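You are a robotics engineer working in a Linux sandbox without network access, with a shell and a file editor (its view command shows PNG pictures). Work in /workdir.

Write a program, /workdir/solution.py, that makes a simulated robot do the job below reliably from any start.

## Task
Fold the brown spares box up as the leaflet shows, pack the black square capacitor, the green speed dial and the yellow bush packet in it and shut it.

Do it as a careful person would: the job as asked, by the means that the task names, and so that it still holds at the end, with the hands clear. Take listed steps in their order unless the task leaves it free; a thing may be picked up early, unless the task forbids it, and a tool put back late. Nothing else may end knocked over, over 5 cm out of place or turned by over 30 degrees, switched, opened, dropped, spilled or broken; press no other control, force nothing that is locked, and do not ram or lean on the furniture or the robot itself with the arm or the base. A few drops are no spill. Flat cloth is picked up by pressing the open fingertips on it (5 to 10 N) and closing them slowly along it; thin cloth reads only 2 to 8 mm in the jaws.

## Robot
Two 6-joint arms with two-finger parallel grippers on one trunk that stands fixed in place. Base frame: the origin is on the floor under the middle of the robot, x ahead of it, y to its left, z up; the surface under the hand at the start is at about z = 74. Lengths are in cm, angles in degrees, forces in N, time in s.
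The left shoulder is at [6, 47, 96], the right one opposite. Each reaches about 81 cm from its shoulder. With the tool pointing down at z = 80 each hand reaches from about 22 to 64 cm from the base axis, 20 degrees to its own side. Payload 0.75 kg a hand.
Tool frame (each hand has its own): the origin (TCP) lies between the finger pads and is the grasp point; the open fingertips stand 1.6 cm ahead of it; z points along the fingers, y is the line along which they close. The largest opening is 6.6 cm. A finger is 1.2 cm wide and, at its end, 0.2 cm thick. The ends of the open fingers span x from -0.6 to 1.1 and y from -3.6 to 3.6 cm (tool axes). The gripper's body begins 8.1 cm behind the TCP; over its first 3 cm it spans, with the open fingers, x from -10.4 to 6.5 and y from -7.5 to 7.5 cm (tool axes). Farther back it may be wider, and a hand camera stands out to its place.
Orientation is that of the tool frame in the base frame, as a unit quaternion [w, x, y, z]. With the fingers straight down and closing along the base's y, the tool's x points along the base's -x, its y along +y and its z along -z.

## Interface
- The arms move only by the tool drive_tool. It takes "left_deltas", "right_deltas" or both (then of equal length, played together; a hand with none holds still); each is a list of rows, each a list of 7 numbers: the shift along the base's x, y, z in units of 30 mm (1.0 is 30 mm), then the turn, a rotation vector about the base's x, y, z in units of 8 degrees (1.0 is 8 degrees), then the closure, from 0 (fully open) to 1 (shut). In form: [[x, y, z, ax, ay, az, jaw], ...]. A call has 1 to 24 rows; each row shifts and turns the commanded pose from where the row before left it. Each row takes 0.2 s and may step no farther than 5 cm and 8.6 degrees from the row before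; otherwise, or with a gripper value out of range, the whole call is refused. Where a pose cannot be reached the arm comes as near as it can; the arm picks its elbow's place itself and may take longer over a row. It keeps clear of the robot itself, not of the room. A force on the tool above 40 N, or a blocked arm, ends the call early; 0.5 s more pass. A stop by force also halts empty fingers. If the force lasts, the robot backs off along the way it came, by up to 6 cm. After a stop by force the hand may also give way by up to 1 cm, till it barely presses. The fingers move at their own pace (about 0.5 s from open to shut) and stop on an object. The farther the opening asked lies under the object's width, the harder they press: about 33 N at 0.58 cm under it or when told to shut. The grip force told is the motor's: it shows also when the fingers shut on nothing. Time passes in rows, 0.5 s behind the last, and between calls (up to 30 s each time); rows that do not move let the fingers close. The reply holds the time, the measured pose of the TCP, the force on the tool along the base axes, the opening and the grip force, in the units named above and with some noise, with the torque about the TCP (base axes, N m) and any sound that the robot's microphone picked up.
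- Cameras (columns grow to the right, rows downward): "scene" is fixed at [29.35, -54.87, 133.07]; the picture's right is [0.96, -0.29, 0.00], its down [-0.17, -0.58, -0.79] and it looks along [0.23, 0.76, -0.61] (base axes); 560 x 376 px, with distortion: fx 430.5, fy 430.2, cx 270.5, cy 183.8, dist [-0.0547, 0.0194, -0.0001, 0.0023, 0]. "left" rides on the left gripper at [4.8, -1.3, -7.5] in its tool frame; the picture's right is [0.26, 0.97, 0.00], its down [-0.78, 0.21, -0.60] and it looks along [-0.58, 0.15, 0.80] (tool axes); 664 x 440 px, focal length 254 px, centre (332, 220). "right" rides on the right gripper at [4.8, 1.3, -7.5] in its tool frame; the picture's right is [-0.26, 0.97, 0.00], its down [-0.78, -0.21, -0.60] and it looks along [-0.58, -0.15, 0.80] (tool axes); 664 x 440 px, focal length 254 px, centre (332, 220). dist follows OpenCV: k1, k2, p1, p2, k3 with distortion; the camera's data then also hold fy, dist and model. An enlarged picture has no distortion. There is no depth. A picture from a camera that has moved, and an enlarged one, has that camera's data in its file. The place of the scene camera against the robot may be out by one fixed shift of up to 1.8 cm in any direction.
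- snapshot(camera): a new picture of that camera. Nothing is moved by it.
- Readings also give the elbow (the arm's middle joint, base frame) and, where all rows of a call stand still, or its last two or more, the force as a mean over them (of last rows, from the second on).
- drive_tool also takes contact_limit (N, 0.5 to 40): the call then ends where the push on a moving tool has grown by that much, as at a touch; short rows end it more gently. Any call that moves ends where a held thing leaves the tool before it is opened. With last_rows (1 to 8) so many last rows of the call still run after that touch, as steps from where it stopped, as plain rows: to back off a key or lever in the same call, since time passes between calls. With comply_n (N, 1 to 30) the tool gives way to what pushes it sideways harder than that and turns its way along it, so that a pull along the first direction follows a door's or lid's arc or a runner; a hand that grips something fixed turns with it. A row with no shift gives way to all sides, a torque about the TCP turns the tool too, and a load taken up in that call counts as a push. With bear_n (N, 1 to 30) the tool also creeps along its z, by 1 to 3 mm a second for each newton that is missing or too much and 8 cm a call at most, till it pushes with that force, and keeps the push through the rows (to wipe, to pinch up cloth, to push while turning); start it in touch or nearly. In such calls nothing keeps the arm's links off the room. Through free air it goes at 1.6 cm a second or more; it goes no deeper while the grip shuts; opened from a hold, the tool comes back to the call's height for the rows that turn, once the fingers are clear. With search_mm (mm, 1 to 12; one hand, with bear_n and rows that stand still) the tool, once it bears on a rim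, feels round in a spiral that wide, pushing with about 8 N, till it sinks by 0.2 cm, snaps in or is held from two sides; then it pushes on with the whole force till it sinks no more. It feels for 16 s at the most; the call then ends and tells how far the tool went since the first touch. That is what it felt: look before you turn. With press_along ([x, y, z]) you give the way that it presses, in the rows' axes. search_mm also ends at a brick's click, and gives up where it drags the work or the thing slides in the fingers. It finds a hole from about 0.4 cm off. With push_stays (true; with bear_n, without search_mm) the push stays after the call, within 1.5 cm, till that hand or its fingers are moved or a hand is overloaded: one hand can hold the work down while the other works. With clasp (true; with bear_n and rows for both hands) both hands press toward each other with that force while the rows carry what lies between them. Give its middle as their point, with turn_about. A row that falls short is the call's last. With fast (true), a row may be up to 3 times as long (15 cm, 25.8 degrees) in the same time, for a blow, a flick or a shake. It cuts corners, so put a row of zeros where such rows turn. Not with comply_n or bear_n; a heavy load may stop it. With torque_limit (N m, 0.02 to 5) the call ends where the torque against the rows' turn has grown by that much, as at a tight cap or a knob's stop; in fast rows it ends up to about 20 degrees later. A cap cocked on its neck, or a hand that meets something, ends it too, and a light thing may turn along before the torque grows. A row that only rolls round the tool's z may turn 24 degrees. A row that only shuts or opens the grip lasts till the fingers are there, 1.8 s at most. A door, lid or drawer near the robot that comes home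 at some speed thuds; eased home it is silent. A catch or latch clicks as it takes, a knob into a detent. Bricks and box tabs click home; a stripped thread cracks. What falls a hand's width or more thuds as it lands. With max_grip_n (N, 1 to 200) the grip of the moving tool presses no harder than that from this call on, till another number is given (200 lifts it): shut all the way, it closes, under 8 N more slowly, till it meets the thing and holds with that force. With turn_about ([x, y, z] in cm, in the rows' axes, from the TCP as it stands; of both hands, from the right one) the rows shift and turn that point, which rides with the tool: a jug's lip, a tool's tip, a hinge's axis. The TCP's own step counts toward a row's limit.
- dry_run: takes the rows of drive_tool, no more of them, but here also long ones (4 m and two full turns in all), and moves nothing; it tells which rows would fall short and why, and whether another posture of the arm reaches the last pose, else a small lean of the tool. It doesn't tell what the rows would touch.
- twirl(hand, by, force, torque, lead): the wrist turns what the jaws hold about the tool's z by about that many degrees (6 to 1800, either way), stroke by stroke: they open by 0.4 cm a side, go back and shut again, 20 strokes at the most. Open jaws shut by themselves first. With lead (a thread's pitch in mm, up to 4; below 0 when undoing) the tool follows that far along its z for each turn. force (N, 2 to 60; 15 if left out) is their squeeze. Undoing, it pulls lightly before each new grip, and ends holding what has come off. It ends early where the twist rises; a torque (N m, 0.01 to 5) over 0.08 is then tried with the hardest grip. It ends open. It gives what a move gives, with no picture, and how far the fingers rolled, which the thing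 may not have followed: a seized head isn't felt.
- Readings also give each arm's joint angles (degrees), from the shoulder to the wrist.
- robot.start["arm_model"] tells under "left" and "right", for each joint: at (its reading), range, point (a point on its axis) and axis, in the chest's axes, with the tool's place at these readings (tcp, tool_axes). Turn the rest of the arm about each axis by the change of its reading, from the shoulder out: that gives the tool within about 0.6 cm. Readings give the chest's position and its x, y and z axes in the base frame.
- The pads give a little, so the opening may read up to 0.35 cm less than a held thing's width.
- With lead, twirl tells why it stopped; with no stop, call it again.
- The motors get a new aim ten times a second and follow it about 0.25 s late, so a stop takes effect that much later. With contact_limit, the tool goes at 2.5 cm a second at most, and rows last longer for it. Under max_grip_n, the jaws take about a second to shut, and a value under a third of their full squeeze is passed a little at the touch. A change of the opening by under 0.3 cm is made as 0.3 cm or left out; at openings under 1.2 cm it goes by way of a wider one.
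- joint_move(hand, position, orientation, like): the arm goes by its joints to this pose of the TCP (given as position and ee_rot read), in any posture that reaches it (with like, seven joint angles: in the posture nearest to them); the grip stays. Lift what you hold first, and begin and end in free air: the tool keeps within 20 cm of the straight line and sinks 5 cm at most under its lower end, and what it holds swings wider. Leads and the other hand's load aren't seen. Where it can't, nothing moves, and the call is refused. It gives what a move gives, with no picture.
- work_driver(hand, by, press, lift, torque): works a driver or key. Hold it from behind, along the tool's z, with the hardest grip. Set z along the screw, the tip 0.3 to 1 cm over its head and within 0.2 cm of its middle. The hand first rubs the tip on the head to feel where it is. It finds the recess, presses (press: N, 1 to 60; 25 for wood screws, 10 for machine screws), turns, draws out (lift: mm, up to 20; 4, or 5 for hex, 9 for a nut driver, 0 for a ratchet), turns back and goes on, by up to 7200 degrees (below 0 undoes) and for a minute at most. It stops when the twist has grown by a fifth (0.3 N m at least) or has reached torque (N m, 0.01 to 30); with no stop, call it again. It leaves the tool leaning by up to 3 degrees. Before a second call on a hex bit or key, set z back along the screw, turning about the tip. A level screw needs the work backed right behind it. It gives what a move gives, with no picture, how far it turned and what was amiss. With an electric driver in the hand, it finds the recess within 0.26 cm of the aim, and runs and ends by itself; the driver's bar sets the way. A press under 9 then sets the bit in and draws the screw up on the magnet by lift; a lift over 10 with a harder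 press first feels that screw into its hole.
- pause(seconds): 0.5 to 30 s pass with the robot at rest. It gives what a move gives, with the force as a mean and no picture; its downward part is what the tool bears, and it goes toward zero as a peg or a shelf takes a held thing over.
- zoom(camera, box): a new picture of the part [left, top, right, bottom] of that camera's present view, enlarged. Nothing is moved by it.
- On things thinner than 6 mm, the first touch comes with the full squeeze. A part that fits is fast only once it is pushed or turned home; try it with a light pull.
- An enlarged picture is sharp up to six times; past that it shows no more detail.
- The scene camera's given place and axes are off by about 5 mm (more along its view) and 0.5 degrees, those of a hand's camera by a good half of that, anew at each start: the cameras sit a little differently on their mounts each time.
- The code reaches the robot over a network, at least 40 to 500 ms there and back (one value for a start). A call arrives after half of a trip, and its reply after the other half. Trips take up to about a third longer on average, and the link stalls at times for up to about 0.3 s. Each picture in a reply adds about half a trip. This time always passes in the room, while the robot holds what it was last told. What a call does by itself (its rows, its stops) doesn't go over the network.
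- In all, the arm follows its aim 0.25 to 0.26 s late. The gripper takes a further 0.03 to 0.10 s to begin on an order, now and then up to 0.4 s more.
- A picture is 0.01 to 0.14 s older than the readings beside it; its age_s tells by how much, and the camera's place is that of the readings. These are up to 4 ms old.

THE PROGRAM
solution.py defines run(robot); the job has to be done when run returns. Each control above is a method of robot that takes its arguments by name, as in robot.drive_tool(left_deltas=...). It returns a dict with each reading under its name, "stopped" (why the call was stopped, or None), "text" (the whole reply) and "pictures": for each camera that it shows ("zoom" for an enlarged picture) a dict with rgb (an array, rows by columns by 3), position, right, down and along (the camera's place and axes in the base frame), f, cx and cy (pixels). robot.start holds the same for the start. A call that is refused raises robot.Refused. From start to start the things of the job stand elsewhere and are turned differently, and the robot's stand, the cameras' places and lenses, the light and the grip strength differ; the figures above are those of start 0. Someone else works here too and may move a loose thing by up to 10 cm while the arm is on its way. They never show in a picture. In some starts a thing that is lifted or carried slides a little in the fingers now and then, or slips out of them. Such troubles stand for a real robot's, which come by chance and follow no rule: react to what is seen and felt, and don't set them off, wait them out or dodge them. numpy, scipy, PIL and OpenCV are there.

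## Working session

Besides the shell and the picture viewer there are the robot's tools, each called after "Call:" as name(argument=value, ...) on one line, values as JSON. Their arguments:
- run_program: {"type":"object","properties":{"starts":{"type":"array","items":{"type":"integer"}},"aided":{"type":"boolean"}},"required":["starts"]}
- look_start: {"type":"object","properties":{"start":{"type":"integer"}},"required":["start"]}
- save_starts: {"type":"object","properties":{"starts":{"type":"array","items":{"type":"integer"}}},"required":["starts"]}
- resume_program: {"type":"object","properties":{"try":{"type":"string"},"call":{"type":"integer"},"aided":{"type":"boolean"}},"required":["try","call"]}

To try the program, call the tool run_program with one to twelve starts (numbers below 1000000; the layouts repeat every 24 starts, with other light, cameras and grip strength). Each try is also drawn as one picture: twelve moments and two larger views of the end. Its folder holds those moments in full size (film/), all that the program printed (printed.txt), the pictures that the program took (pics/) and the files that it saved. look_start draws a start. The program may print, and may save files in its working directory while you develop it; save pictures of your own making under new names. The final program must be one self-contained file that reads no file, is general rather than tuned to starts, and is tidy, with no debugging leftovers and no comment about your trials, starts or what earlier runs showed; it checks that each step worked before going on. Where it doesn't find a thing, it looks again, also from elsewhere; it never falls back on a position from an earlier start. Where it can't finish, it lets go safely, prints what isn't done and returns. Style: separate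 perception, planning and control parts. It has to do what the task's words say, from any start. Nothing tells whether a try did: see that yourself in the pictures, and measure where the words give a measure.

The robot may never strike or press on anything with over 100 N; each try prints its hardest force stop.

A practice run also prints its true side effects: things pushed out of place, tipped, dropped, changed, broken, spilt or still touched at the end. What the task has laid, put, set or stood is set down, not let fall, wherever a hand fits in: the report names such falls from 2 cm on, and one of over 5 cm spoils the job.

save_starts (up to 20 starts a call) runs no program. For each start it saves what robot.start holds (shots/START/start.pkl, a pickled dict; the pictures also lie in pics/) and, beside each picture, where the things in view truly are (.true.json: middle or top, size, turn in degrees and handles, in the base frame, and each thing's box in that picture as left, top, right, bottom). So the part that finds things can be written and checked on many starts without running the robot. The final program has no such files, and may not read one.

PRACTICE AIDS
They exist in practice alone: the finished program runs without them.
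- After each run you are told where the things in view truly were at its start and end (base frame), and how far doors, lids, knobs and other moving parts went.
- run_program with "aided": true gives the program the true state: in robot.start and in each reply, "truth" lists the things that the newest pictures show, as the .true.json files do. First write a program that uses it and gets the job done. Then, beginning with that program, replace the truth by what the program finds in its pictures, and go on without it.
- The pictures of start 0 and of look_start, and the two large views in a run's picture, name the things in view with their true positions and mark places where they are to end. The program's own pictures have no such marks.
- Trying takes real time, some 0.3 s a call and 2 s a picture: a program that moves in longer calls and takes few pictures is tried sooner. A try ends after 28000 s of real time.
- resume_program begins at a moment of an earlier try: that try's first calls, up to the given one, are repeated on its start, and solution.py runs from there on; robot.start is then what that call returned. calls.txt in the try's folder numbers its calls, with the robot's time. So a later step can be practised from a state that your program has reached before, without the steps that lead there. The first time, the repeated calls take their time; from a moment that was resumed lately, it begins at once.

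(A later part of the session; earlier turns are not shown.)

```bash
cd /workdir/dev; cat plan.py
```

```text
from itertools import product
from scipy.spatial.distance import cdist
from geom import *

# ---------------------------------------------------------------- planning

PLATFORM_X, PLATFORM_Z = 19.5, 85.0      # the robot's own body, with the room that it wants
CLEAR_Z = TABLE_Z + 9                    # fingertips travel at least this high
WORK_Y = (-17, 50)                       # the stretch of the table that is free
LEAST_EASE = 0.2
CLAMP_Y = 7.9                            # the middle of the finished front wall
WING_ROOM = 6.6                          # the lid's wings come down this far from the middle
SKEWS = (12, -12, 24, -24)
HALF_SHUT = 58                           # the lid's angle when its flap is bent in


def lean(tilt, heading, roll=0.0):
    """Tool axes with the fingers tilted from the vertical toward a heading."""
    out = vec(cosd(heading), sind(heading), 0)
    return frame(out * sind(tilt) - UP * cosd(tilt), np.cross(UP, out)) @ turn(UP, roll)


def pad_axes(inward, tilt, skew, finger, twist=0.0):
    """Tool axes with that finger's pad facing inward, and upward by tilt.

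    The tool leans sideways by skew; twist brings the lower corner of the fingertip to the fore."""
    across = np.cross(UP, inward)
    normal = inward * cosd(tilt) + UP * sind(tilt) + across * np.sign(skew) * np.tan(np.radians(twist))
    down = inward * sind(tilt) - UP * cosd(tilt)
    return frame(down * cosd(skew) + across * sind(skew), -finger * normal)


def bearing_of(side, point):
    reach = point - SHOULDER[side]
    return np.degrees(np.arctan2(reach[1], reach[0]))


def signs(name):
    """On which side of the box (far: 1) and at which end (back: 1) a panel is."""
    return (1 if 'far' in name else -1), (-1 if 'front' in name else 1)


def placed(balls, position, axes):
    return np.c_[balls[:, :3] @ axes.T + position, balls[:, 3]]


def arm_balls(side, q, width):
    position, axes, _, pivots = chain(side, q)
    forearm = np.c_[np.linspace(pivots[3], pivots[2], 7)[1:], np.full(6, 3.2)]
    return np.vstack([placed(gripper_balls(side, width), position, axes), forearm])


def gap(balls, others):
    return (cdist(balls[:, :3], others[:, :3]) - balls[:, 3:] - others[:, 3]).min()


def gap_to_points(balls, points):
    return (cdist(balls[:, :3], points).min(1) - balls[:, 3]).min()


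def gap_to_platform(balls):
    return (np.linalg.norm(np.maximum(balls[:, [0, 2]] - (PLATFORM_X, PLATFORM_Z), 0), axis=1) - balls[:, 3]).min()


def height_of(balls):
    """How high the balls stay over the table, and over whatever may stand beside the stretch that the box needs."""
    beside = np.maximum(WORK_Y[0] - balls[:, 1], balls[:, 1] - WORK_Y[1])
    height, clutter = balls[:, 2] - TABLE_Z, np.where(balls[:, 1] > 0, 8.5, 5.0)
    return (np.minimum(height, np.hypot(np.minimum(beside, 0), np.maximum(height - clutter, 0))) - balls[:, 3]).min()


class Stance:
    """One way to take a fingertip through some steps, and how much room the arm has on it.

    It begins at a ready point above the first step. ease is the scarcest margin, as a share of what is wanted."""

    def __init__(self, side, finger, steps, rims, ready=None):
        self.side, self.finger, self.steps, self.axes = side, finger, steps, steps[0].axes
        first = steps[0].point
        self.ready = replace(steps[0], point=vec(*first[:2], max(CLEAR_Z, first[2] + 3.5)) if ready is None else ready)
        self.ease, self.stretch, margins, balls, postures = -np.inf, np.inf, [], [], []
        for step in [self.ready] + steps[:-1:max(1, len(steps) // 4)] + steps[-1:]:
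            position = step.point - step.axes @ fingertip(finger, step.width)
            q = inverse(side, position, step.axes)
            if q is None or postures and np.abs(q - postures[-1]).max() > 120:
                return
            stretch = np.linalg.norm(position - step.axes[:, 2] * HAND - SHOULDER[side])
            self.stretch = min(self.stretch, stretch)
            margins += [(60.3 - stretch) / 2.5, (JOINT_HIGH[1] - q[1]) / 8, (JOINT_HIGH[4] - q[4]) / 10,
                        (175 - np.abs(q[[2, 3, 5]]).max()) / 15, (q[4] - 5) / 12]
            postures.append(q)
            balls.append(arm_balls(side, q, step.width))
        self.start, self.balls = postures[0], np.vstack(balls)
        self.ease = min(*margins, gap_to_platform(self.balls) + 0.5, height_of(self.balls) / 2.5, gap_to_points(self.balls, rims) / 2)

    def follow_box(self, old, new):
        """Carries the steps along with a box that has shifted."""
        spin = new.axes @ old.axes.T
        self.steps = [replace(step, point=new.at(*old.local(step.point)), axes=spin @ step.axes) for step in self.steps]


def best(stances):
    """The stance with most room; earlier ones win where there is plenty."""
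    stance = max(stances, key=lambda s: min(s.ease, 1.2))
    if stance.ease < LEAST_EASE:
        raise Trouble('no arm can get at it there')
    return stance


def rate_pairs(firsts, seconds):
    usable = [[s for s in stances if s.ease > 0] for stances in (firsts, seconds)]
    top = (0.0, None, None)
    for a, b in product(*usable):
        if min(a.ease, b.ease, 1.3) > top[0]:
            top = max(top, (min(a.ease, b.ease, (gap(a.balls, b.balls) - 1.5) / 3, 1.3), a, b), key=lambda pair: pair[0])
    return top


def best_pair(firsts, seconds):
    """The two stances, one for each arm, that leave most room."""
    ease, first, second = rate_pairs(firsts, seconds)
    if ease < LEAST_EASE:
        raise Trouble('the arms cannot get at it there')
    return first, second


def resting(side):
    s = 1 if side == 'left' else -1
    point = vec(33, s * 30, 99)
    return Stance(side, 0, [Step(point, lean(10, -s * 30), OPEN)], ZERO[None], ready=point)


HOME = {side: resting(side).start for side in SHOULDER}


def plan_route(now, goals, widths, rims):
    """Joint angles through which the arms swing to their goals, clear of each other and of all on the table."""
    def room(state):
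        balls = {side: np.vstack([arm_balls(side, q, widths[side]), placed(finger_balls(widths[side]), *forward(side, q))])
                 for side, q in state.items()}
        moving = np.vstack([balls[side] for side in goals])
        return min(gap(*balls.values()) - 4, height_of(moving) - 6, gap_to_points(moving, rims) - 2, gap_to_platform(moving) - 0.5)

    def raised(state):
        poses = {side: forward(side, state[side]) for side in goals}
        higher = {side: inverse(side, p + UP * np.clip(98 - p[2], 0, 10), R) for side, (p, R) in poses.items()}
        return state | {side: q for side, q in higher.items() if q is not None and np.abs(q - state[side]).max() < 60}

    mix = lambda left, right: {'left': left['left'], 'right': right['right']}
    end, home = now | goals, now | {side: HOME[side] for side in goals}
    wanted, rated = min(0, room(now), room(end)) - 0.3, []
    for a, b in ((now, end), (raised(now), raised(end))):
        for between in ([], [mix(b, a)], [mix(a, b)], [mix(home, a), mix(home, b)], [mix(a, home), mix(b, home)],
                        [home, mix(home, b)], [home, mix(b, home)]):
            states = [now, a, *between, b, end]
            legs = [(p, q) for p, q in zip(states, states[1:]) if any(np.abs(p[s] - q[s]).max() > 0.05 for s in goals)]
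            least = min((room({s: p[s] + (q[s] - p[s]) * share for s in p}) for p, q in legs
                         for share in np.linspace(0.05, 1, 14)), default=0.0)
            rated.append((least, [{side: q[side] for side in goals} for _, q in legs]))
            if least >= wanted:
                return rated[-1][1]
    least, route = max(rated, key=lambda pair: pair[0])
    if least < wanted - 2.5:
        raise Trouble('there is no clear way for the arms')
    return route


def viewing(side, target, tilt, heading, distance, across, rims):
    """A stance in which the camera has the target in the part of its picture that the fingers leave clear."""
    sight = lean(tilt, heading)[:, 2]
    axes = frame(sight, across) @ turn(Y, 13) @ turn(UP, 15 if side == 'left' else -15)
    point = target - sight * distance + axes @ (fingertip(0, OPEN) - CAMERA[side])
    return Stance(side, 0, [Step(point, axes, OPEN)], rims, ready=point)


def plan_look(box, focus, distance):
    """Two views of the box, one from each side."""
    target, rims = box.at(*focus, 2), box.rims()
    views = {'left': product((25, 33, 42), (-90, -70, -50, -30)), 'right': product((28, 36, 44), (55, 35, 75, 15))}
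    return best_pair(*[[viewing(side, target, *view, distance, box.axes @ Y, rims) for view in own] for side, own in views.items()])


def plan_peek(box, target, holder, headings=(45, 60, 30, 75)):
    """A slanting view of a spot for the free hand, while the other holds on."""
    side, s = OTHER[holder.side], 1 if holder.side == 'left' else -1
    views = [viewing(side, target, tilt, box.yaw + s * heading, 33, box.axes @ Y, box.rims())
             for heading, tilt in product(headings, (40, 33, 48))]
    return best_pair(views, [holder])[0]


def plan_calibration(box):
    """Pairs of views of the flat blank with the wrists turned in many ways."""
    rims, pairs = box.rims(), []
    for tilt, aside, roll, distance in ((12, 0, 60, 24), (40, 25, 120, 30), (42, -30, 20, 26), (20, -20, -60, 30), (38, 20, -120, 24)):
        options = []
        for side, y, s in (('left', 17, 1), ('right', -7, -1)):
            target = box.at(0, y)
            headings = [bearing_of(side, target) + s * (aside + more) for more in (0, -25, 25)]
            options.append([viewing(side, target, tilt + more, heading, distance, lean(0, heading, s * roll)[:, 1], rims)
                            for more, heading in product((0, 8, 16, 24), headings)])
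        ease, *pair = rate_pairs(*options)
        if ease > 0.3:
            pairs.append(pair)
    return pairs


def pressing_stances(side, points, rims, tilts=(15, 23, 30, 37, 45)):
    """Ways to press with the shut fingers on these points. An arm that is folded tight is too stiff for it."""
    heading = bearing_of(side, points[0])
    stances = [Stance(side, 0, [Step(p, lean(tilt, heading + aside, roll), 0.0) for p in points], rims)
               for tilt, aside, roll in product(tilts, (0, -20, 20, -40, 40), (0, -45, 45, -90, 90, -140, 140))]
    for stance in stances:
        stance.ease = min(stance.ease, (stance.stretch - 19) / 11)
    return stances


def holders(side, box, spots, rims=None):
    rims = box.rims() if rims is None else rims
    return [stance for spot in spots for stance in pressing_stances(side, [box.at(*spot, CARD)], rims)]


def plan_drag(box, goal):
    """Both hands press on the blank and slide it."""
    rims = np.vstack([box.rims(), goal.rims()])
    front = (-11.5, -5) if box.angles['inner'] < 5 else (-2, -5) if box.angles['front'] < 20 else (2, -1)
    spots = {'right': product((0, 4, -3), front), 'left': product((0, 4), (19, 15, 11, 23))}
    options = [[stance for spot in own for stance in
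                pressing_stances(side, [box.at(*spot, CARD), goal.at(*spot, CARD)], rims, (15, 8, 23, 30, 37))]
               for side, own in spots.items()]
    return best_pair(*options)


@dataclass
class Fold:
    """A panel that is lifted off the table and folded over. Places are in the box frame."""
    name: str
    inward: np.ndarray
    width: float
    pry_at: tuple
    crease_at: tuple
    hold_at: tuple
    worker: str
    tilts: tuple
    preload: float = 14.0

    def point(self, box, at, angle):
        """Where the pad's tip is when it holds the panel at this angle."""
        hinge, inward = box.at(*at, CARD / 2), box.axes @ self.inward
        out = -inward * cosd(angle) + UP * sind(angle)
        if angle <= 90:
            return hinge + out * self.width - UP * min(1.3, self.width * sind(angle)) - inward * 0.15
        return hinge + out * (self.width - 1.3) + (-inward * sind(angle) - UP * cosd(angle)) * 0.25


FOLDS = {fold.name: fold for fold in (
    Fold('far side', -X, 5.25, (HALF, -2), (HALF, 5), ((-5, -5), (-5, -2), (-3, -3)), 'left', (12,)),
    Fold('near side', X, 5.25, (-HALF, -2), (-HALF, 5), ((5, -5), (5, -2), (5, 0), (3, -3)), 'left', (10,)),
    Fold('inner', Y, 5.15, (0, -13.8), (0, -13.8), ((0, 4), (0, 2)), 'right', (20,)),
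    Fold('far wing', -X, 4.42, (WING_X, 20.5), (WING_X, 24), ((-5.5, 16.5), (-5.5, 19)), 'left', (12,)),
    Fold('near wing', X, 4.42, (-WING_X, 20.5), (-WING_X, 24.5), ((2, 16.5), (4, 18), (4, 20.5)), 'left', (10, 20)),
    Fold('flap', -Y, 4.49, (-1, FLAP_Y), (1, FLAP_Y), ((-3, 16.5), (0, 16.5)), 'left', (25,), 10.0),
)}


def plan_fold(box, fold, limit):
    inward = box.axes @ fold.inward
    path = [fold.point(box, fold.pry_at, 0) - inward * 1.2, fold.point(box, fold.pry_at, 70),
            fold.point(box, fold.crease_at, 30) - inward * 1.5, fold.point(box, fold.crease_at, limit)]
    rims = box.rims([name for name in PANELS if fold.name in (name, PANELS[name][0])])
    workers = [Stance(fold.worker, finger, [Step(p, pad_axes(inward, tilt, skew, finger, 15), OPEN) for p in path], rims)
               for tilt, skew, finger in product(fold.tilts, SKEWS, (1, -1))]
    return best_pair(workers, holders(OTHER[fold.worker], box, fold.hold_at))


def ear_point(box, name, angle, lever=4.4):
    """Where a fingertip is when it holds the ear at this angle from outside."""
    s, e = signs(name)
    wall = box.angles[PANELS[name][0]]
    hinge = vec(s * (HALF + 1.6 * cosd(wall)), e * EAR_Y, 1.7)
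    flat, inward = Y * e, vec(-s * sind(wall), 0, cosd(wall))
    along, outside = flat * cosd(angle) + inward * sind(angle), flat * sind(angle) - inward * cosd(angle)
    x, y, _ = hinge + along * lever + outside * (0.15 + 0.7 * abs(sind(angle)))
    return box.at(x, y, np.interp(angle, (0, 35, 70, 150), (2.7, 3.0, 2.5, 1.7)))


def plan_ear(box, name):
    s, e = signs(name)
    side = 'left' if e > 0 else 'right'
    rims, inward = box.rims([name]), -s * box.axes @ X
    path = [ear_point(box, name, min(box.angles[name] - 40, 20), 5.5), ear_point(box, name, 90), ear_point(box, name, 130)]
    workers = [Stance(side, finger, [Step(p, pad_axes(inward, 10, skew * s * e, finger), width)
                                     for p, width in zip(path, (OPEN, 3.5, 3.5))], rims)
               for skew, finger in product((20, 28, 12), (1, -1))]
    if box.angles['front'] > 80:
        return best_pair(workers, [plan_lid_hold(box)])
    return best_pair(workers, holders(OTHER[side], box, [(-s * x, -e * y) for x, y in ((2, 3), (2, 11), (4, -3))], rims))


def plan_nudge(box, name, angle):
    """The shut fingers lean a standing side wall over to this angle."""
    s, _ = signs(name)
    outside = 1 if angle > box.angles[name] else -1
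    inward, rims = -s * box.axes @ X, box.rims([name, name.replace('side', 'back ear')])
    spot = lambda a, off: box.at(s * (HALF + WALL * cosd(a) + outside * off), 4.5, 4.2)
    path = [spot(box.angles[name], 2.2), spot(angle, 0.5)]
    workers = [Stance('left', 0, [Step(p, pad_axes(inward, 8, skew * s, finger), 0.0) for p in path], rims)
               for skew, finger in product((20, 28, 12, 36), (1, -1))]
    return best_pair(workers, holders('right', box, [(-s * x, y) for x, y in ((2, -3), (2, 0), (4, 3))]))


def plan_pull(box):
    """The right hand stands the inner wall up, pinches it and draws the front wall up by it."""
    rims, inward, fold = box.rims(WALLS), box.axes @ Y, FOLDS['inner']
    along = lambda a: vec(0, -cosd(a), sind(a))

    def pinch(front, tilt):
        crease = vec(0, -HALF, CARD / 2) + WALL * along(front) + 0.67 * along((front + 90 - tilt) / 2)
        return box.at(*(crease + np.interp(front, (0, 25), (3.0, 2.1)) * along(90 - tilt)))

    workers = []
    for skew, finger in product((0, *SKEWS), (1, -1)):
        axes = lambda tilt: pad_axes(inward, tilt, skew, finger)
        steps = [Step(fold.point(box, (0, -14.1), box.angles['inner']) - inward * 1.8, axes(15), OPEN)]
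        steps += [Step(pinch(front, tilt), axes(tilt), 0.0) for front, tilt in zip(np.linspace(0, 84, 9), np.linspace(15, 2, 9))]
        workers.append(Stance('right', finger, steps, rims))
    return best_pair(workers, holders('left', box, ((0, -2), (0, 0)), rims))


# The leading fingertip's way over the front wall: y from the wall's foot, z, the tool's tilt, the opening.
ROLL = ((-8.5, 7.5, 30, 0), (-5.2, 8.3, 30, 0), (-3.2, 9.0, 30, 0), (-1.2, 9.3, 30, 2), (0.6, 9.0, 30, 4), (1.7, 8.3, 30, 5.5),
        (2.2, 7.6, 28, 5.5), (2.5, 6.9, 26, 5.3), (2.8, 6.0, 23, 5.0), (3.0, 5.0, 19, 4.6), (3.2, 4.0, 14, 4.2),
        (3.2, 3.0, 9, 3.9), (3.0, 2.0, 4, 3.6), (2.7, 1.4, 0, 3.2))
# Where the inner wall is already bent far over, the trailing finger first stands the front wall up.
SECOND_ROLL = ((-2.0, 8.2, 42, 6.6), (1.5, 8.2, 42, 6.6), (4.1, 8.2, 42, 6.6), (3.5, 6.8, 33, 5.2), (3.2, 5.6, 24, 4.5), *ROLL[-5:])


def plan_roll(box):
    """The right hand rolls the inner wall over and clamps it; the left holds the base and then lies across the rim."""
    rims, inward = box.rims(WALLS), box.axes @ Y
    axes, point = lean(66, box.yaw - 90), box.at(6, -CLAMP_Y - 1.3, 6.0)
    presser = Stance('left', 0, [Step(point, axes, 0.0)], rims, ready=point - axes[:, 2] * 6 + UP * 4)
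    way = ROLL if sum(box.angles[name] for name in WALLS) < 115 else SECOND_ROLL
    worker = Stance('right', 1, [Step(box.at(-4, y - HALF, z), pad_axes(inward, tilt, -12, -1), width) for y, z, tilt, width in way], rims)
    return *best_pair([worker], holders('left', box, ((0, 2), (0, 4)), rims)), best([presser])


def plan_carry(box, goal):
    """A hand takes the finished tray by a side wall. A squeeze on the front wall would work its tabs loose."""
    stances = []
    for name, (side, y) in product(SIDES, (('right', -2), ('left', 2))):
        s, _ = signs(name)
        rims = np.vstack([b.rims([name]) for b in (box, goal)])
        stances += [Stance(side, 0, [Step(b.at(s * HALF, y, 3.2), pad_axes(b.axes @ X, 0, skew, finger), 3.2) for b in (box, goal)], rims)
                    for skew, finger in product((0, *SKEWS, 36, -36), (1, -1))]
    return best(stances)


def plan_item_look(box, target):
    """Two views of a spot on the table, both from the robot's side."""
    rims = box.rims()
    return best_pair(*[[viewing(side, target + Y * s * 5, tilt, -s * heading, distance, Y, rims)
                        for distance, tilt, heading in product((36, 42), (25, 35, 45), (30, 50, 10))]
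                       for side, s in (('left', 1), ('right', -1))])


def reaching(side, spot, tilt, heading, roll, width, obstacles, lift=0.0):
    """A stance with upright pads on both sides of a spot on the table."""
    axes = lean(tilt, heading, roll)
    point = spot + axes[:, 2] * vec(0.9, 0.9, 0) + UP * (0.6 * sind(tilt) + lift)
    stance = Stance(side, 0, [Step(point, axes, width)], obstacles, ready=vec(*(point - axes[:, 2] * 9)[:2], CLEAR_Z + 1 + lift))
    fingers = placed(finger_balls(width), point - axes @ fingertip(0, width), axes)
    stance.ease = min(stance.ease, gap_to_points(fingers, obstacles) / 0.6)
    return stance


def plan_pack(box, item, others):
    """How to take the item, and how to set it down in a free quarter of the box."""
    walls = [box.at(*box.local(point)[:2], z) for point in box.rims() if point[2] > TABLE_Z + 4.5 for z in (1, 2.5, 4, 5.4)]
    obstacles = np.vstack(walls + [part for other in others for part in other.parts()])
    slots = [box.at(x, y, CARD) for x, y in product((2.9, -2.9), (3.4, -2.4))]
    slots = [slot for slot in slots if all(np.linalg.norm(slot - other.place) > 4.4 for other in others)]
    takes = []
    for side, tilt, roll, quarter, off in product(SHOULDER, (0, 12, 22, 32, 40, 47, 54), (0, 180), range(4), (0, 12, -12, 24, -24, 36, -36)):
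        length, width = item.size[quarter % 2], item.size[1 - quarter % 2]
        span = min(width * cosd(off) + length * abs(sind(off)), np.hypot(length, width))
        take = reaching(side, item.place, tilt, item.yaw + 90 * quarter + off, roll, min(OPEN, max(span, 2 * item.foot) + 2.6), obstacles)
        if take.ease > 0:
            takes.append((min(take.ease, 0.9) - abs(off) / 60 - 0.5 * (quarter % 2) - tilt / 150, take, tilt, roll, width, 90 * quarter + off))
    for _, take, tilt, roll, width, skew in sorted(takes, key=lambda option: -option[0])[:10]:
        puts = []
        for less, aside, slot in product(range(0, min(tilt, 30) + 1, 10), (0, 25, -25, 50, -50), slots):
            heading = bearing_of(take.side, slot) + aside
            put = reaching(take.side, slot, tilt - less, heading, roll, width + 1.4, obstacles, 2.2 * sind(less))
            corners = np.vstack(replace(item, place=slot, yaw=heading - skew).parts())
            put.ease = min(put.ease, (WING_ROOM - np.abs((corners - box.origin) @ box.axes[:, 0]).max()) / 1.8)
            puts.append(put)
        put = max(puts, key=lambda stance: min(stance.ease, 0.9), default=None)
        if put and put.ease > LEAST_EASE:
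            take.ready, put.ready = replace(take.ready, width=OPEN), replace(put.ready, width=0.0)
            return take, put
    raise Trouble(f'no hand can get at the {item.name}')


def lid_edge(box, angle, radius=20.6):
    """A point on the back wall and lid, swung up together about the back wall's foot."""
    return box.at(0, HALF + radius * cosd(angle), CARD / 2 + radius * sind(angle))


def lid_face(box, angle, radius=5.2):
    """Where a fingertip pushes on the outside of the lid while the back wall stands upright."""
    return box.at(0, HALF - radius * sind(angle), 5.47 + radius * cosd(angle))


def lid_angle(box, point):
    _, y, z = box.local(point)
    return np.degrees(np.arctan2(HALF - y, z - 5.47))


def straddling(box, angle, finger):
    """One open finger holds the lid at this angle; the other stands behind the back wall and keeps the box from sliding."""
    point = lid_face(box, angle)
    tilt = min(48, np.degrees(np.arccos((HALF + 0.1 - box.local(point)[1]) / OPEN)))
    return Step(point, pad_axes(-box.axes @ Y, tilt, 0, -finger), OPEN)


def flap_face(box, lid, flap, radius):
    """Where a fingertip pushes on the outside of the flap."""
    out = lambda angle: box.axes @ vec(0, -sind(angle), cosd(angle))
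    return box.at(0, HALF, 5.47) + out(lid) * 15.3 + out(lid + flap) * radius + out(lid + flap - 90) * 0.4


def plan_lid_hold(box):
    """The right fingers lie across the near side wall, out of the lid's way."""
    rims = box.rims()
    return best(Stance('right', 0, [Step(box.at(-6.9, -3.7, 5.5), lean(tilt, box.yaw + heading, roll), 0.0)], rims)
                for tilt, heading, roll in product((55, 60, 50), (45, 30, 55), (180, 0)))


def plan_lid_lift(box):
    """The left hand pinches the flap and draws lid and back wall up by it."""
    inward, rims = box.axes @ Y, box.rims(['flap'])
    tilts = {a: np.interp(a, (0, 60), (box.angles['flap'] - 85, 32)) for a in range(0, 61, 10)}
    along = lambda tilt: UP * cosd(tilt) - inward * sind(tilt)
    grip = lambda a: lid_edge(box, a, 20.6 + min(a, 10) * 0.04) + along(tilts[a]) * 1.5
    return best(Stance('left', 0, [Step(grip(a), pad_axes(inward, tilt, skew, finger), 4.0) for a, tilt in tilts.items()], rims)
                for skew, finger in product((0, *SKEWS), (1, -1)))


def plan_lid_sweep(box):
    """The left fingers get behind the lid, stand the back wall up, and come to straddle the lid's crease."""
    inward, rims, stances = box.axes @ Y, box.rims(PANELS), []
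    under = lambda a: lid_edge(box, a, 20.5) - (inward * cosd(64) + UP * sind(64)) * np.interp(a, (22, 70), (4.5, 3.5)) + inward * 0.6
    lifting = [under(22) + inward * 4, *map(under, range(22, 71, 12)), lid_edge(box, 77, 12), lid_edge(box, 88, 10)]
    for roll, finger in product((180, 0), (1, -1)):
        if box.angles['back'] + box.angles['lid'] < 75:
            steps = [Step(point, lean(48, box.yaw - 90, roll), 0.0) for point in lifting] + [replace(straddling(box, 8, finger), width=0.0)]
            steps += [straddling(box, angle, finger) for angle in (13, 28, 43)]
        else:
            steps = [Step(box.at(0, y, 8.4), pad_axes(-inward, 55, 0, -finger), OPEN) for y in (17, 11, 8, 6.3, 4.8)]
        steps += [straddling(box, angle, finger) for angle in (HALF_SHUT, 90)]
        stances.append(Stance('left', finger, steps, rims, ready=steps[0].point + UP * 9 + inward * 3))
    return best(stances)


def tucking(box, lid):
    """Where a fingertip keeps the flap within the front wall as the lid comes down."""
    flap, radius = np.interp(lid, (56, 66, 74, 81), (114, 120, 117, 107)), np.interp(lid, (72, 81), (2.6, 1.6))
    return flap_face(box, lid, flap, radius)


def plan_tuck(box):
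    """The right fingers bend the flap in under the half shut lid, and lead it down behind the front wall."""
    rims = box.rims(PANELS)
    points = [flap_face(box, box.angles['lid'], flap, 3.2) for flap in (25, 50, 72, 92, 112)] + [tucking(box, 81)]
    return best(Stance('right', 0, [Step(point, lean(tilt, box.yaw + heading, roll), 0.0) for point in points],
                       rims, ready=box.at(0, -15, 14)) for tilt, heading, roll in product((45, 40, 35), (75, 60, 45), (180, 0)))


def plan_lid_press(box):
    """The right fingers press the tucked lid down."""
    points, rims = (lid_face(box, box.angles['lid'], 13) + UP * 2, box.at(0, -5, 6.5)), box.rims(PANELS)
    return best(Stance('right', 0, [Step(point, lean(tilt, box.yaw + heading, roll), 0.0) for point in points], rims)
                for tilt, heading, roll in product((45, 40, 35), (75, 60, 45), (180, 0)))


def plan_lift(box):
    return plan_lid_lift(box), plan_lid_hold(box)


def plan_shut(box):
    plan_tuck(box.folded({'lid': HALF_SHUT}))
    return plan_lid_sweep(box), plan_lid_hold(box)
```

```bash
cd /workdir/dev; cat geom.py; cat ctl.py
```

```text
from dataclasses import dataclass, replace
import numpy as np
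from scipy.spatial.transform import Rotation


class Trouble(Exception):
    """A step could not be carried out."""


# ---------------------------------------------------------------- geometry

X, Y, UP = np.eye(3)
ZERO = np.zeros(3)
TABLE_Z = 74.0


def vec(*values):
    return np.array(values, float)


def unit(v):
    return np.asarray(v, float) / np.linalg.norm(v)


def rotation(rotvec):
    return Rotation.from_rotvec(rotvec).as_matrix()


def rotvec(matrix):
    return Rotation.from_matrix(matrix).as_rotvec()


def turn(axis, degrees):
    return rotation(unit(axis) * np.radians(degrees))


def _about_z(a):
    c, s = np.cos(a), np.sin(a)
    return np.array([[c, -s, 0], [s, c, 0], [0, 0, 1]])


def _about_y(a):
    c, s = np.cos(a), np.sin(a)
    return np.array([[c, 0, s], [0, 1, 0], [-s, 0, c]])


def frame(z, y):
    """The axes whose z is given and whose y is as near as can be to the given one."""
    z = unit(z)
    y = unit(np.asarray(y, float) - z * (z @ y))
    return np.column_stack([np.cross(y, z), y, z])


def sind(degrees):
    return np.sin(np.radians(degrees))


def cosd(degrees):
    return np.cos(np.radians(degrees))


def wrap(degrees):
    return (degrees + 180) % 360 - 180


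# ---------------------------------------------------------------- the box
# Box frame: origin on the table under the middle of the base, y toward the lid, z up.

CARD = 0.3
HALF = 8.15
WALL = 5.3
EAR_Y = 7.82
WING_X = 7.7
FLAP_Y = 28.76


def _strip(x0, y0, x1, y1):
    return [(-x0, y0), (x0, y0), (x1, y1), (-x1, y1)]


def _panels():
    """name: (parent, a point of its crease, the crease's axis, outline when flat)"""
    inner = [(7.84, -14.14), (7.5, -18.95), (6.2, -18.95), (6.1, -19.25), (3.0, -19.25), (2.9, -18.95)]
    panels = {
        'base': (None, (0, 0), X, _strip(HALF, -HALF, HALF, HALF)),
        'front': ('base', (0, -HALF), -X, _strip(8.28, -HALF, 8.28, -13.47)),
        'top': ('front', (0, -13.47), -X, _strip(7.84, -13.47, 7.84, -14.14)),
        'inner': ('top', (0, -14.14), -X, inner + [(-x, y) for x, y in inner[::-1]]),
        'back': ('base', (0, HALF), X, _strip(HALF, HALF, HALF, 13.46)),
        'lid': ('back', (0, 13.46), X, _strip(WING_X, 13.46, WING_X, FLAP_Y)),
        'flap': ('lid', (0, FLAP_Y), X, _strip(7.2, FLAP_Y, 6.05, 33.25)),
    }
    ear = [(8.44, EAR_Y), (13.21, EAR_Y), (13.21, 11.6), (12.2, 13.7), (8.44, 13.7)]
    wing = [(7.7, 14.2), (8.45, 14.3), (9.35, 14.8), (10.3, 15.85), (11.05, 17.15), (12.1, 18.95),
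            (12.15, 26.4), (7.7, 27.95)]
    for end, s in (('near', -1), ('far', 1)):
        side = [(s * HALF, -EAR_Y), (s * 13.4, -EAR_Y), (s * 13.4, EAR_Y), (s * HALF, EAR_Y)]
        panels[end + ' side'] = ('base', (s * HALF, 0), -s * Y, side)
        panels[end + ' front ear'] = (end + ' side', (0, -EAR_Y), -X, [(s * x, -y) for x, y in ear])
        panels[end + ' back ear'] = (end + ' side', (0, EAR_Y), X, [(s * x, y) for x, y in ear])
        panels[end + ' wing'] = ('lid', (s * WING_X, 0), -s * Y, [(s * x, y) for x, y in wing])
    return panels


PANELS = _panels()
CREASES = list(PANELS)[1:]
SIDES = ('far side', 'near side')
WALLS = ('front', 'top', 'inner')


def panel_poses(angles):
    """For each panel the turn and shift that take it from the flat blank to where these creases put it."""
    poses = {}
    for name, (parent, point, axis, _) in PANELS.items():
        if parent is None:
            poses[name] = (np.eye(3), ZERO)
            continue
        pivot = vec(*point, CARD / 2)
        own = turn(axis, angles.get(name, 0.0))
        R, t = poses[parent]
        poses[name] = (R @ own, R @ (pivot - own @ pivot) + t)
    return poses


class Box:
    """Where the box lies and how far each crease is folded."""

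    def __init__(self, x, y, yaw, angles=None):
        self.origin, self.yaw, self.axes = vec(x, y, TABLE_Z), yaw, turn(UP, yaw)
        self.angles = dict.fromkeys(CREASES, 0.0) | (angles or {})

    def at(self, x, y, z=0.0):
        return self.origin + self.axes @ vec(x, y, z)

    def local(self, point):
        return self.axes.T @ (point - self.origin)

    def folded(self, angles):
        return Box(*self.origin[:2], self.yaw, self.angles | angles)

    def shifted(self, shift):
        return Box(*(self.origin + shift)[:2], self.yaw, self.angles)

    def is_near(self, x, y, yaw, degrees):
        return np.linalg.norm(self.origin[:2] - (x, y)) < 4 and abs(self.yaw - yaw) < degrees

    def covers(self, point, margin=0.0):
        """Whether the point is over the base, and by this margin within its walls."""
        return np.abs(self.local(point)[:2]).max() < HALF - margin

    def rims(self, without=()):
        """Points along the edges of all that stands up from the table."""
        points = [vec(0, 0, -50)[None]]
        for name, (R, t) in panel_poses(self.angles).items():
            corners = np.array([R @ vec(x, y, CARD / 2) + t for x, y in PANELS[name][3]])
            if name not in without and corners[:, 2].max() > 1.0:
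                points += [np.linspace(a, b, int(np.linalg.norm(b - a)) + 2)
                           for a, b in zip(corners, np.roll(corners, -1, 0))]
        return np.vstack(points) @ self.axes.T + self.origin


@dataclass
class Item:
    """A thing to pack: a block to grip, perhaps on a round foot; the squeeze that it bears; and where it was seen."""
    name: str
    colour: str
    size: tuple
    foot: float
    squeeze: float
    place: np.ndarray = None
    yaw: float = 0.0

    def parts(self):
        """The corners of its convex parts."""
        length, width, height = self.size
        parts = [[(x * length / 2, y * width / 2, z) for z in (height, 0) for x, y in ((1, 1), (-1, 1), (-1, -1), (1, -1))]]
        if self.foot:
            parts.append([(self.foot * cosd(a), self.foot * sind(a), z) for z in (0.4, 0) for a in range(0, 360, 24)])
        return [np.array(part) @ _about_z(np.radians(self.yaw)).T + self.place for part in parts]


ITEMS = (Item('black square capacitor', 'black', (4.7, 2.9, 1.9), 0.0, 14),
         Item('green speed dial', 'green', (3.7, 0.9, 1.9), 2.0, 14),
         Item('yellow bush packet', 'yellow', (5.0, 3.2, 1.8), 0.0, 7))


# ---------------------------------------------------------------- the arms

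SHOULDER = {'left': vec(6, 47, 96), 'right': vec(6, -47, 96)}
JOINT_SIGN = {'left': vec(-1, 1, 1, -1, 1, -1), 'right': np.ones(6)}
JOINT_HIGH = vec(175, 70, 178, 175, 126, 175)
UPPER_ARM, FOREARM, HAND = vec(6, 0, 30), 30.0, 20.0
OTHER = {'left': 'right', 'right': 'left'}
CAMERA = {'left': vec(4.8, -1.3, -7.5), 'right': vec(4.8, 1.3, -7.5)}
OPEN = 6.6


@dataclass
class Step:
    """Where the working fingertip is to go; what is left out stays as it is."""
    point: np.ndarray = None
    axes: np.ndarray = None
    width: float = None
    push: np.ndarray = None
    rows: int = 1


def fingertip(finger, width):
    """The tip of one pad (finger 1 or -1), or the point between the two (0), in the tool frame."""
    return vec(0.25, finger * width / 2, 1.6)


def gripper_balls(side, width):
    """The gripper, but for its fingertips, as balls (x, y, z, radius) in the tool frame."""
    balls = [(0.1, s * (width / 2 + 0.7 * r), z, r) for s in (1, -1) for z, r in ((-4, 1.2), (-7, 1.8))]
    balls += [(-0.3, y, -9.8, 2.2) for y in (-5.5, -2.75, 0, 2.75, 5.5)]
    balls += [(0, 0, z, 3.5) for z in (-13, -16.5, -20)]
    balls += [(-8, 0, -11.7, 2.9), (-4.5, 0, -12.5, 2.3), (4.8, CAMERA[side][1], -8.3, 2.0)]
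    return np.array(balls)


def finger_balls(width):
    return np.array([(0.25 + a * x, s * (width / 2 + r), z, r) for s in (1, -1) for a in (1, -1)
                     for x, z, r in ((0.4, 1.1, 0.3), (0.9, -0.6, 0.5), (1.3, -2.4, 0.8), (1.6, -4.0, 1.1))])


def chain(side, joints):
    """Tool position and axes, and the axis and a point of each joint."""
    q = np.radians(joints) * JOINT_SIGN[side]
    shoulder = SHOULDER[side]
    R1 = _about_z(q[0])
    R2 = R1 @ _about_y(q[1])
    R3 = R2 @ _about_y(q[2])
    R4 = R3 @ _about_z(q[3])
    R5 = R4 @ _about_y(q[4])
    R6 = R5 @ _about_z(q[5])
    elbow = shoulder + R2 @ UPPER_ARM
    wrist = elbow + R3[:, 2] * FOREARM
    axes = np.array([UP, R1[:, 1], R1[:, 1], R3[:, 2], R4[:, 1], R5[:, 2]]) * JOINT_SIGN[side][:, None]
    return wrist + R6[:, 2] * HAND, R6, axes, np.array([shoulder, shoulder, elbow, wrist, wrist, wrist])


def forward(side, joints):
    return chain(side, joints)[:2]


def jacobian(side, joints, point=ZERO):
    p, R, axes, pivots = chain(side, joints)
    return np.vstack([np.cross(axes, p + R @ point - pivots).T, axes.T])


def inverse(side, p, R):
    """Joint angles for a tool pose, elbow up; None where it is out of reach."""
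    w = p - R[:, 2] * HAND - SHOULDER[side]
    upper, offset = np.linalg.norm(UPPER_ARM), np.arctan2(UPPER_ARM[0], UPPER_ARM[2])
    c = (w @ w - upper ** 2 - FOREARM ** 2) / (2 * upper * FOREARM)
    if abs(c) > 1:
        return None
    bend, waist = np.arccos(c), np.arctan2(w[1], w[0])
    lift = np.arctan2(np.hypot(w[0], w[1]), w[2]) - np.arctan2(FOREARM * np.sin(bend), upper + FOREARM * c)
    M = (_about_z(waist) @ _about_y(lift + bend)).T @ R
    q = [waist, lift - offset, bend + offset, np.arctan2(M[1, 2], M[0, 2]), np.arccos(np.clip(M[2, 2], -1, 1)),
         np.arctan2(M[2, 1], -M[2, 0])]
    return np.degrees(q) * JOINT_SIGN[side]
import re
from dataclasses import dataclass, replace
from geom import *

# ---------------------------------------------------------------- control

JOINT_PLAY = vec(0.15, 0.6, 0.4, 0.12, 0.2, 0.12)      # degrees by which friction holds each joint back
JOINT_STIFFNESS = vec(70, 265, 280, 25, 100, 20)       # N m per radian


class Arm:
    """One soft arm. Its command leads the pose aimed at by the joints' play and by the push that is wanted."""

    def __init__(self, side, reply):
        self.side = side
        self.finger = 0
        self.error = np.zeros(6)       # by how many degrees each joint is truly beyond its reading
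        self.read(reply)
        self.width = min(OPEN, self.opening)
        self.restart()

    def read(self, reply):
        side = self.side
        w, x, y, z = reply[side + '_ee_rot']
        position, axes = vec(*reply[side + '_position']), Rotation.from_quat([x, y, z, w]).as_matrix()
        self.force = vec(*reply[side + '_wrist_force'])
        self.opening = reply[side + '_width']
        q = np.delete(vec(*reply[side + '_joint angles']), 2)
        weights = vec(1, 1, 1, 5, 5, 5)
        for _ in range(2):
            p, R = forward(side, q)
            J = jacobian(side, q) * weights[:, None]
            rest = np.r_[position - p, rotvec(axes @ R.T)] * weights
            q = q + np.degrees(np.linalg.solve(J.T @ J + 0.5 * np.eye(6), J.T @ rest))
        self.joints = q + self.error

    def correct(self, change):
        """Takes in that the joints are this much farther from their readings."""
        self.error, self.joints = self.error + change, self.joints + change
        self.aim, self.command = self.aim + change, self.command + change

    @property
    def axes(self):
        return forward(self.side, self.joints)[1]

    @property
    def offset(self):
        return fingertip(self.finger, self.width)

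    @property
    def tip(self):
        p, R = forward(self.side, self.joints)
        return p + R @ self.offset

    @property
    def target(self):
        p, R = forward(self.side, self.aim)
        return p + R @ self.offset

    def restart(self):
        """After a stop the robot's command is the measured pose."""
        self.aim, self.command = self.joints.copy(), self.joints.copy()
        self.lead, self.travel, self.push = np.zeros(6), np.zeros(6), ZERO

    def resync(self):
        """In free air the command is the measured pose plus the play of each joint's last way."""
        lead = np.clip(self.command - self.joints, -JOINT_PLAY, JOINT_PLAY)
        self.lead = np.where(np.abs(self.travel) > 0.6, np.sign(self.travel) * JOINT_PLAY, lead)
        self.aim, self.command, self.push = self.joints.copy(), self.joints + self.lead, ZERO

    def row(self, shift=ZERO, spin=ZERO):
        return [*map(float, shift / 3), *map(float, spin / 8), float(np.clip(1 - self.width / OPEN, 0, 1))]

    def rows_to_joints(self, q):
        change = q - self.aim
        self.lead = np.clip(self.lead + 25 * change, -JOINT_PLAY, JOINT_PLAY)
        self.travel = np.where(self.travel * change > 0, self.travel + change, change)
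        torque = jacobian(self.side, q, self.offset)[:3].T @ self.push / 100
        p0, R0 = forward(self.side, self.command - self.error)
        self.aim, self.command = q, q + self.lead + np.degrees(torque / JOINT_STIFFNESS)
        p1, R1 = forward(self.side, self.command - self.error)
        shift, spin = p1 - p0, np.degrees(rotvec(R1 @ R0.T))
        count = int(max(1, np.ceil(np.linalg.norm(shift) / 4.9), np.ceil(np.linalg.norm(spin) / 8.5)))
        return [self.row(shift / count, spin / count)] * count

    def rows_along(self, steps, pace=1.0):
        """Rows that take the working tip through these steps in straight lines, at most pace cm a row."""
        rows, before = [], dict(vars(self))
        self.travel = np.zeros(6)
        for step in steps:
            p0, R0, width0, push0 = self.target, forward(self.side, self.aim)[1], self.width, self.push
            p1 = p0 if step.point is None else step.point
            spin = ZERO if step.axes is None else rotvec(step.axes @ R0.T)
            width1 = width0 if step.width is None else step.width
            push1 = push0 if step.push is None else step.push
            count = int(max(step.rows, np.ceil(np.linalg.norm(p1 - p0) / pace), np.ceil(np.linalg.norm(spin) / 0.12)))
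            for share in np.arange(1, count + 1) / count:
                self.width, self.push = width0 + (width1 - width0) * share, push0 + (push1 - push0) * share
                axes = rotation(spin * share) @ R0
                q = inverse(self.side, p0 + (p1 - p0) * share - axes @ self.offset, axes)
                if q is None or np.abs(q - self.aim).max() > 60:
                    vars(self).update(before)
                    raise Trouble(f'the {self.side} hand cannot reach {np.round(p1, 1)}')
                rows += self.rows_to_joints(q)
        return rows

    def rows_relaxing(self, leaving):
        """Rows that take the strain off a tip in contact, but for that along the way by which it will leave."""
        lag, axes = self.tip - self.target, forward(self.side, self.aim)[1]
        q = inverse(self.side, self.tip - leaving * (lag @ leaving) - axes @ self.offset, axes)
        self.aim, self.push = self.aim if q is None else q, ZERO
        return self.rows_to_joints(self.aim) + [self.row()]

    def rows_swinging(self, goal, count):
        """Rows that go by the joints, so that no wrist joint runs into its stop."""
        start = self.aim
        self.travel, self.push = np.zeros(6), ZERO
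        return [row for share in np.arange(1, count + 1) / count for row in self.rows_to_joints(start + (goal - start) * share)]

    def swing_length(self, goal):
        poses = [forward(self.side, q) for q in np.linspace(self.aim, goal, 9)]
        return int(8 * max(max(np.linalg.norm(b[0] - a[0]) / 4.0, np.linalg.norm(rotvec(b[1] @ a[1].T)) / 0.135)
                           for a, b in zip(poses, poses[1:]))) + 2


class Hands:
    """Drives the two arms."""

    def __init__(self, robot):
        self.robot = robot
        self.reply = robot.start
        self.clicks = 0
        self.arms = {side: Arm(side, robot.start) for side in SHOULDER}

    def note(self, reply):
        self.reply = reply
        self.clicks += sum(line.count('click') for line in reply['text'].splitlines() if 'heard' in line)
        for arm in self.arms.values():
            arm.read(reply)

    def wait(self, seconds):
        if seconds:
            self.note(self.robot.pause(seconds=seconds))

    def play(self, rows, **options):
        """Plays the rows of one or both arms."""
        count = max(map(len, rows.values()))
        rows = {arm: own + [arm.row()] * (count - len(own)) for arm, own in rows.items()}
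        for first in range(0, count, 24):
            deltas = {arm.side + '_deltas': own[first:first + 24] for arm, own in rows.items()}
            try:
                self.note(self.robot.drive_tool(**deltas, **options))
                stopped = self.reply['stopped']
                if any(float(cm) > 1.5 or float(degrees) > 8 for cm, degrees in
                       re.findall(r'short by ([\d.]+) cm and ([\d.]+) degrees', self.reply['text'])):
                    stopped = 'an arm fell short of its goal'
            except self.robot.Refused as refusal:
                stopped = str(refusal)
            if stopped:
                for arm in rows:
                    arm.restart()
                if 'held thing' in stopped:
                    return
                raise Trouble(stopped)

    def move(self, arm, *steps, pace=2.5, **options):
        self.play({arm: arm.rows_along(steps, pace)}, **options)

    def follow(self, paths, pace):
        """Takes each arm through its steps one by one, and makes up for the height by which friction leaves the tip off."""
        bias = dict.fromkeys(paths, 0.0)
        for steps in zip(*paths.values()):
            self.play({arm: arm.rows_along([replace(step, point=step.point + UP * bias[arm])], pace) for arm, step in zip(paths, steps)})
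            for arm, step in zip(paths, steps):
                bias[arm] = np.clip(bias[arm] + 0.8 * (step.point[2] - arm.tip[2]), -1.5, 1.5)

    def settle(self, points, tolerance=0.35):
        """In free air: goes on toward each arm's point till the readings say that it is there."""
        for _ in range(3):
            self.play({arm: arm.rows_along([Step(point, push=ZERO)], 2.5) for arm, point in points.items()})
            for arm in points:
                arm.resync()
            points = {arm: point for arm, point in points.items() if np.linalg.norm(arm.tip - point) > tolerance}
            if not points:
                break

    def swing(self, goals):
        """In free air: takes the arms by their joints to these angles, in step with each other."""
        count = max(arm.swing_length(q) for arm, q in goals.items())
        self.play({arm: arm.rows_swinging(q, count) for arm, q in goals.items()})
        for arm in goals:
            arm.resync()

    def bear(self, steps, newtons, along=-UP, **options):
        """Goes through each arm's steps while the robot itself keeps the tools pressing."""
        self.play({arm: arm.rows_along(own) for arm, own in steps.items()},
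                  bear_n=float(newtons), press_along=list(map(float, along)), **options)

    def land(self, arms, newtons=3):
        """Lets the fingertips sink from just above a surface till they rest there."""
        sinking = arms
        for count in range(5):
            before = {arm: arm.tip[2] for arm in sinking}
            self.bear({arm: [Step(rows=5)] for arm in sinking}, newtons)
            sinking = [arm for arm in sinking if before[arm] - arm.tip[2] > 0.1]
            if not sinking:
                break
        for arm in arms:
            arm.aim, arm.command = arm.joints.copy(), arm.joints + arm.lead

    def load(self, arms, newtons):
        """Builds up a downward push by stages, since how much of it arrives depends on the posture."""
        for _ in range(3):
            steps = {arm: Step(push=arm.push - UP * 0.4 * (newtons - arm.force[2]), rows=2) for arm in arms if arm.force[2] < newtons - 4}
            if steps:
                self.play({arm: arm.rows_along([step]) for arm, step in steps.items()})

    def press(self, arm, newtons, brace=ZERO):
        """Presses down with a tip that has landed, and keeps pressing."""
        self.load([arm], newtons)
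        self.bear({arm: [Step(push=arm.push + brace, rows=6)]}, newtons, push_stays=True)

    def back_off(self, shifts):
        """Leaves contacts in which the robot has shifted the command, and finds the command again."""
        starts = {arm: arm.tip for arm in shifts}
        for _ in range(3):
            before = {arm: arm.joints for arm in shifts}
            self.play({arm: arm.rows_relaxing(unit(shift)) + arm.rows_along([Step(arm.target + shift)], 1.5)
                       for arm, shift in shifts.items()})
            for arm in shifts:
                arm.travel, arm.command = arm.joints - before[arm], arm.joints + arm.lead
                arm.resync()
            shifts = {arm: shift for arm, shift in shifts.items() if (arm.tip - starts[arm]) @ shift < 0.4 * shift @ shift}
            if not shifts:
                break

    def withdraw(self, arm, shift):
        """Shifts the command as it is, also from a pose that the arm was forced into."""
        count = int(np.linalg.norm(shift)) + 1
        self.play({arm: [arm.row(shift / count)] * count})
        arm.restart()
```

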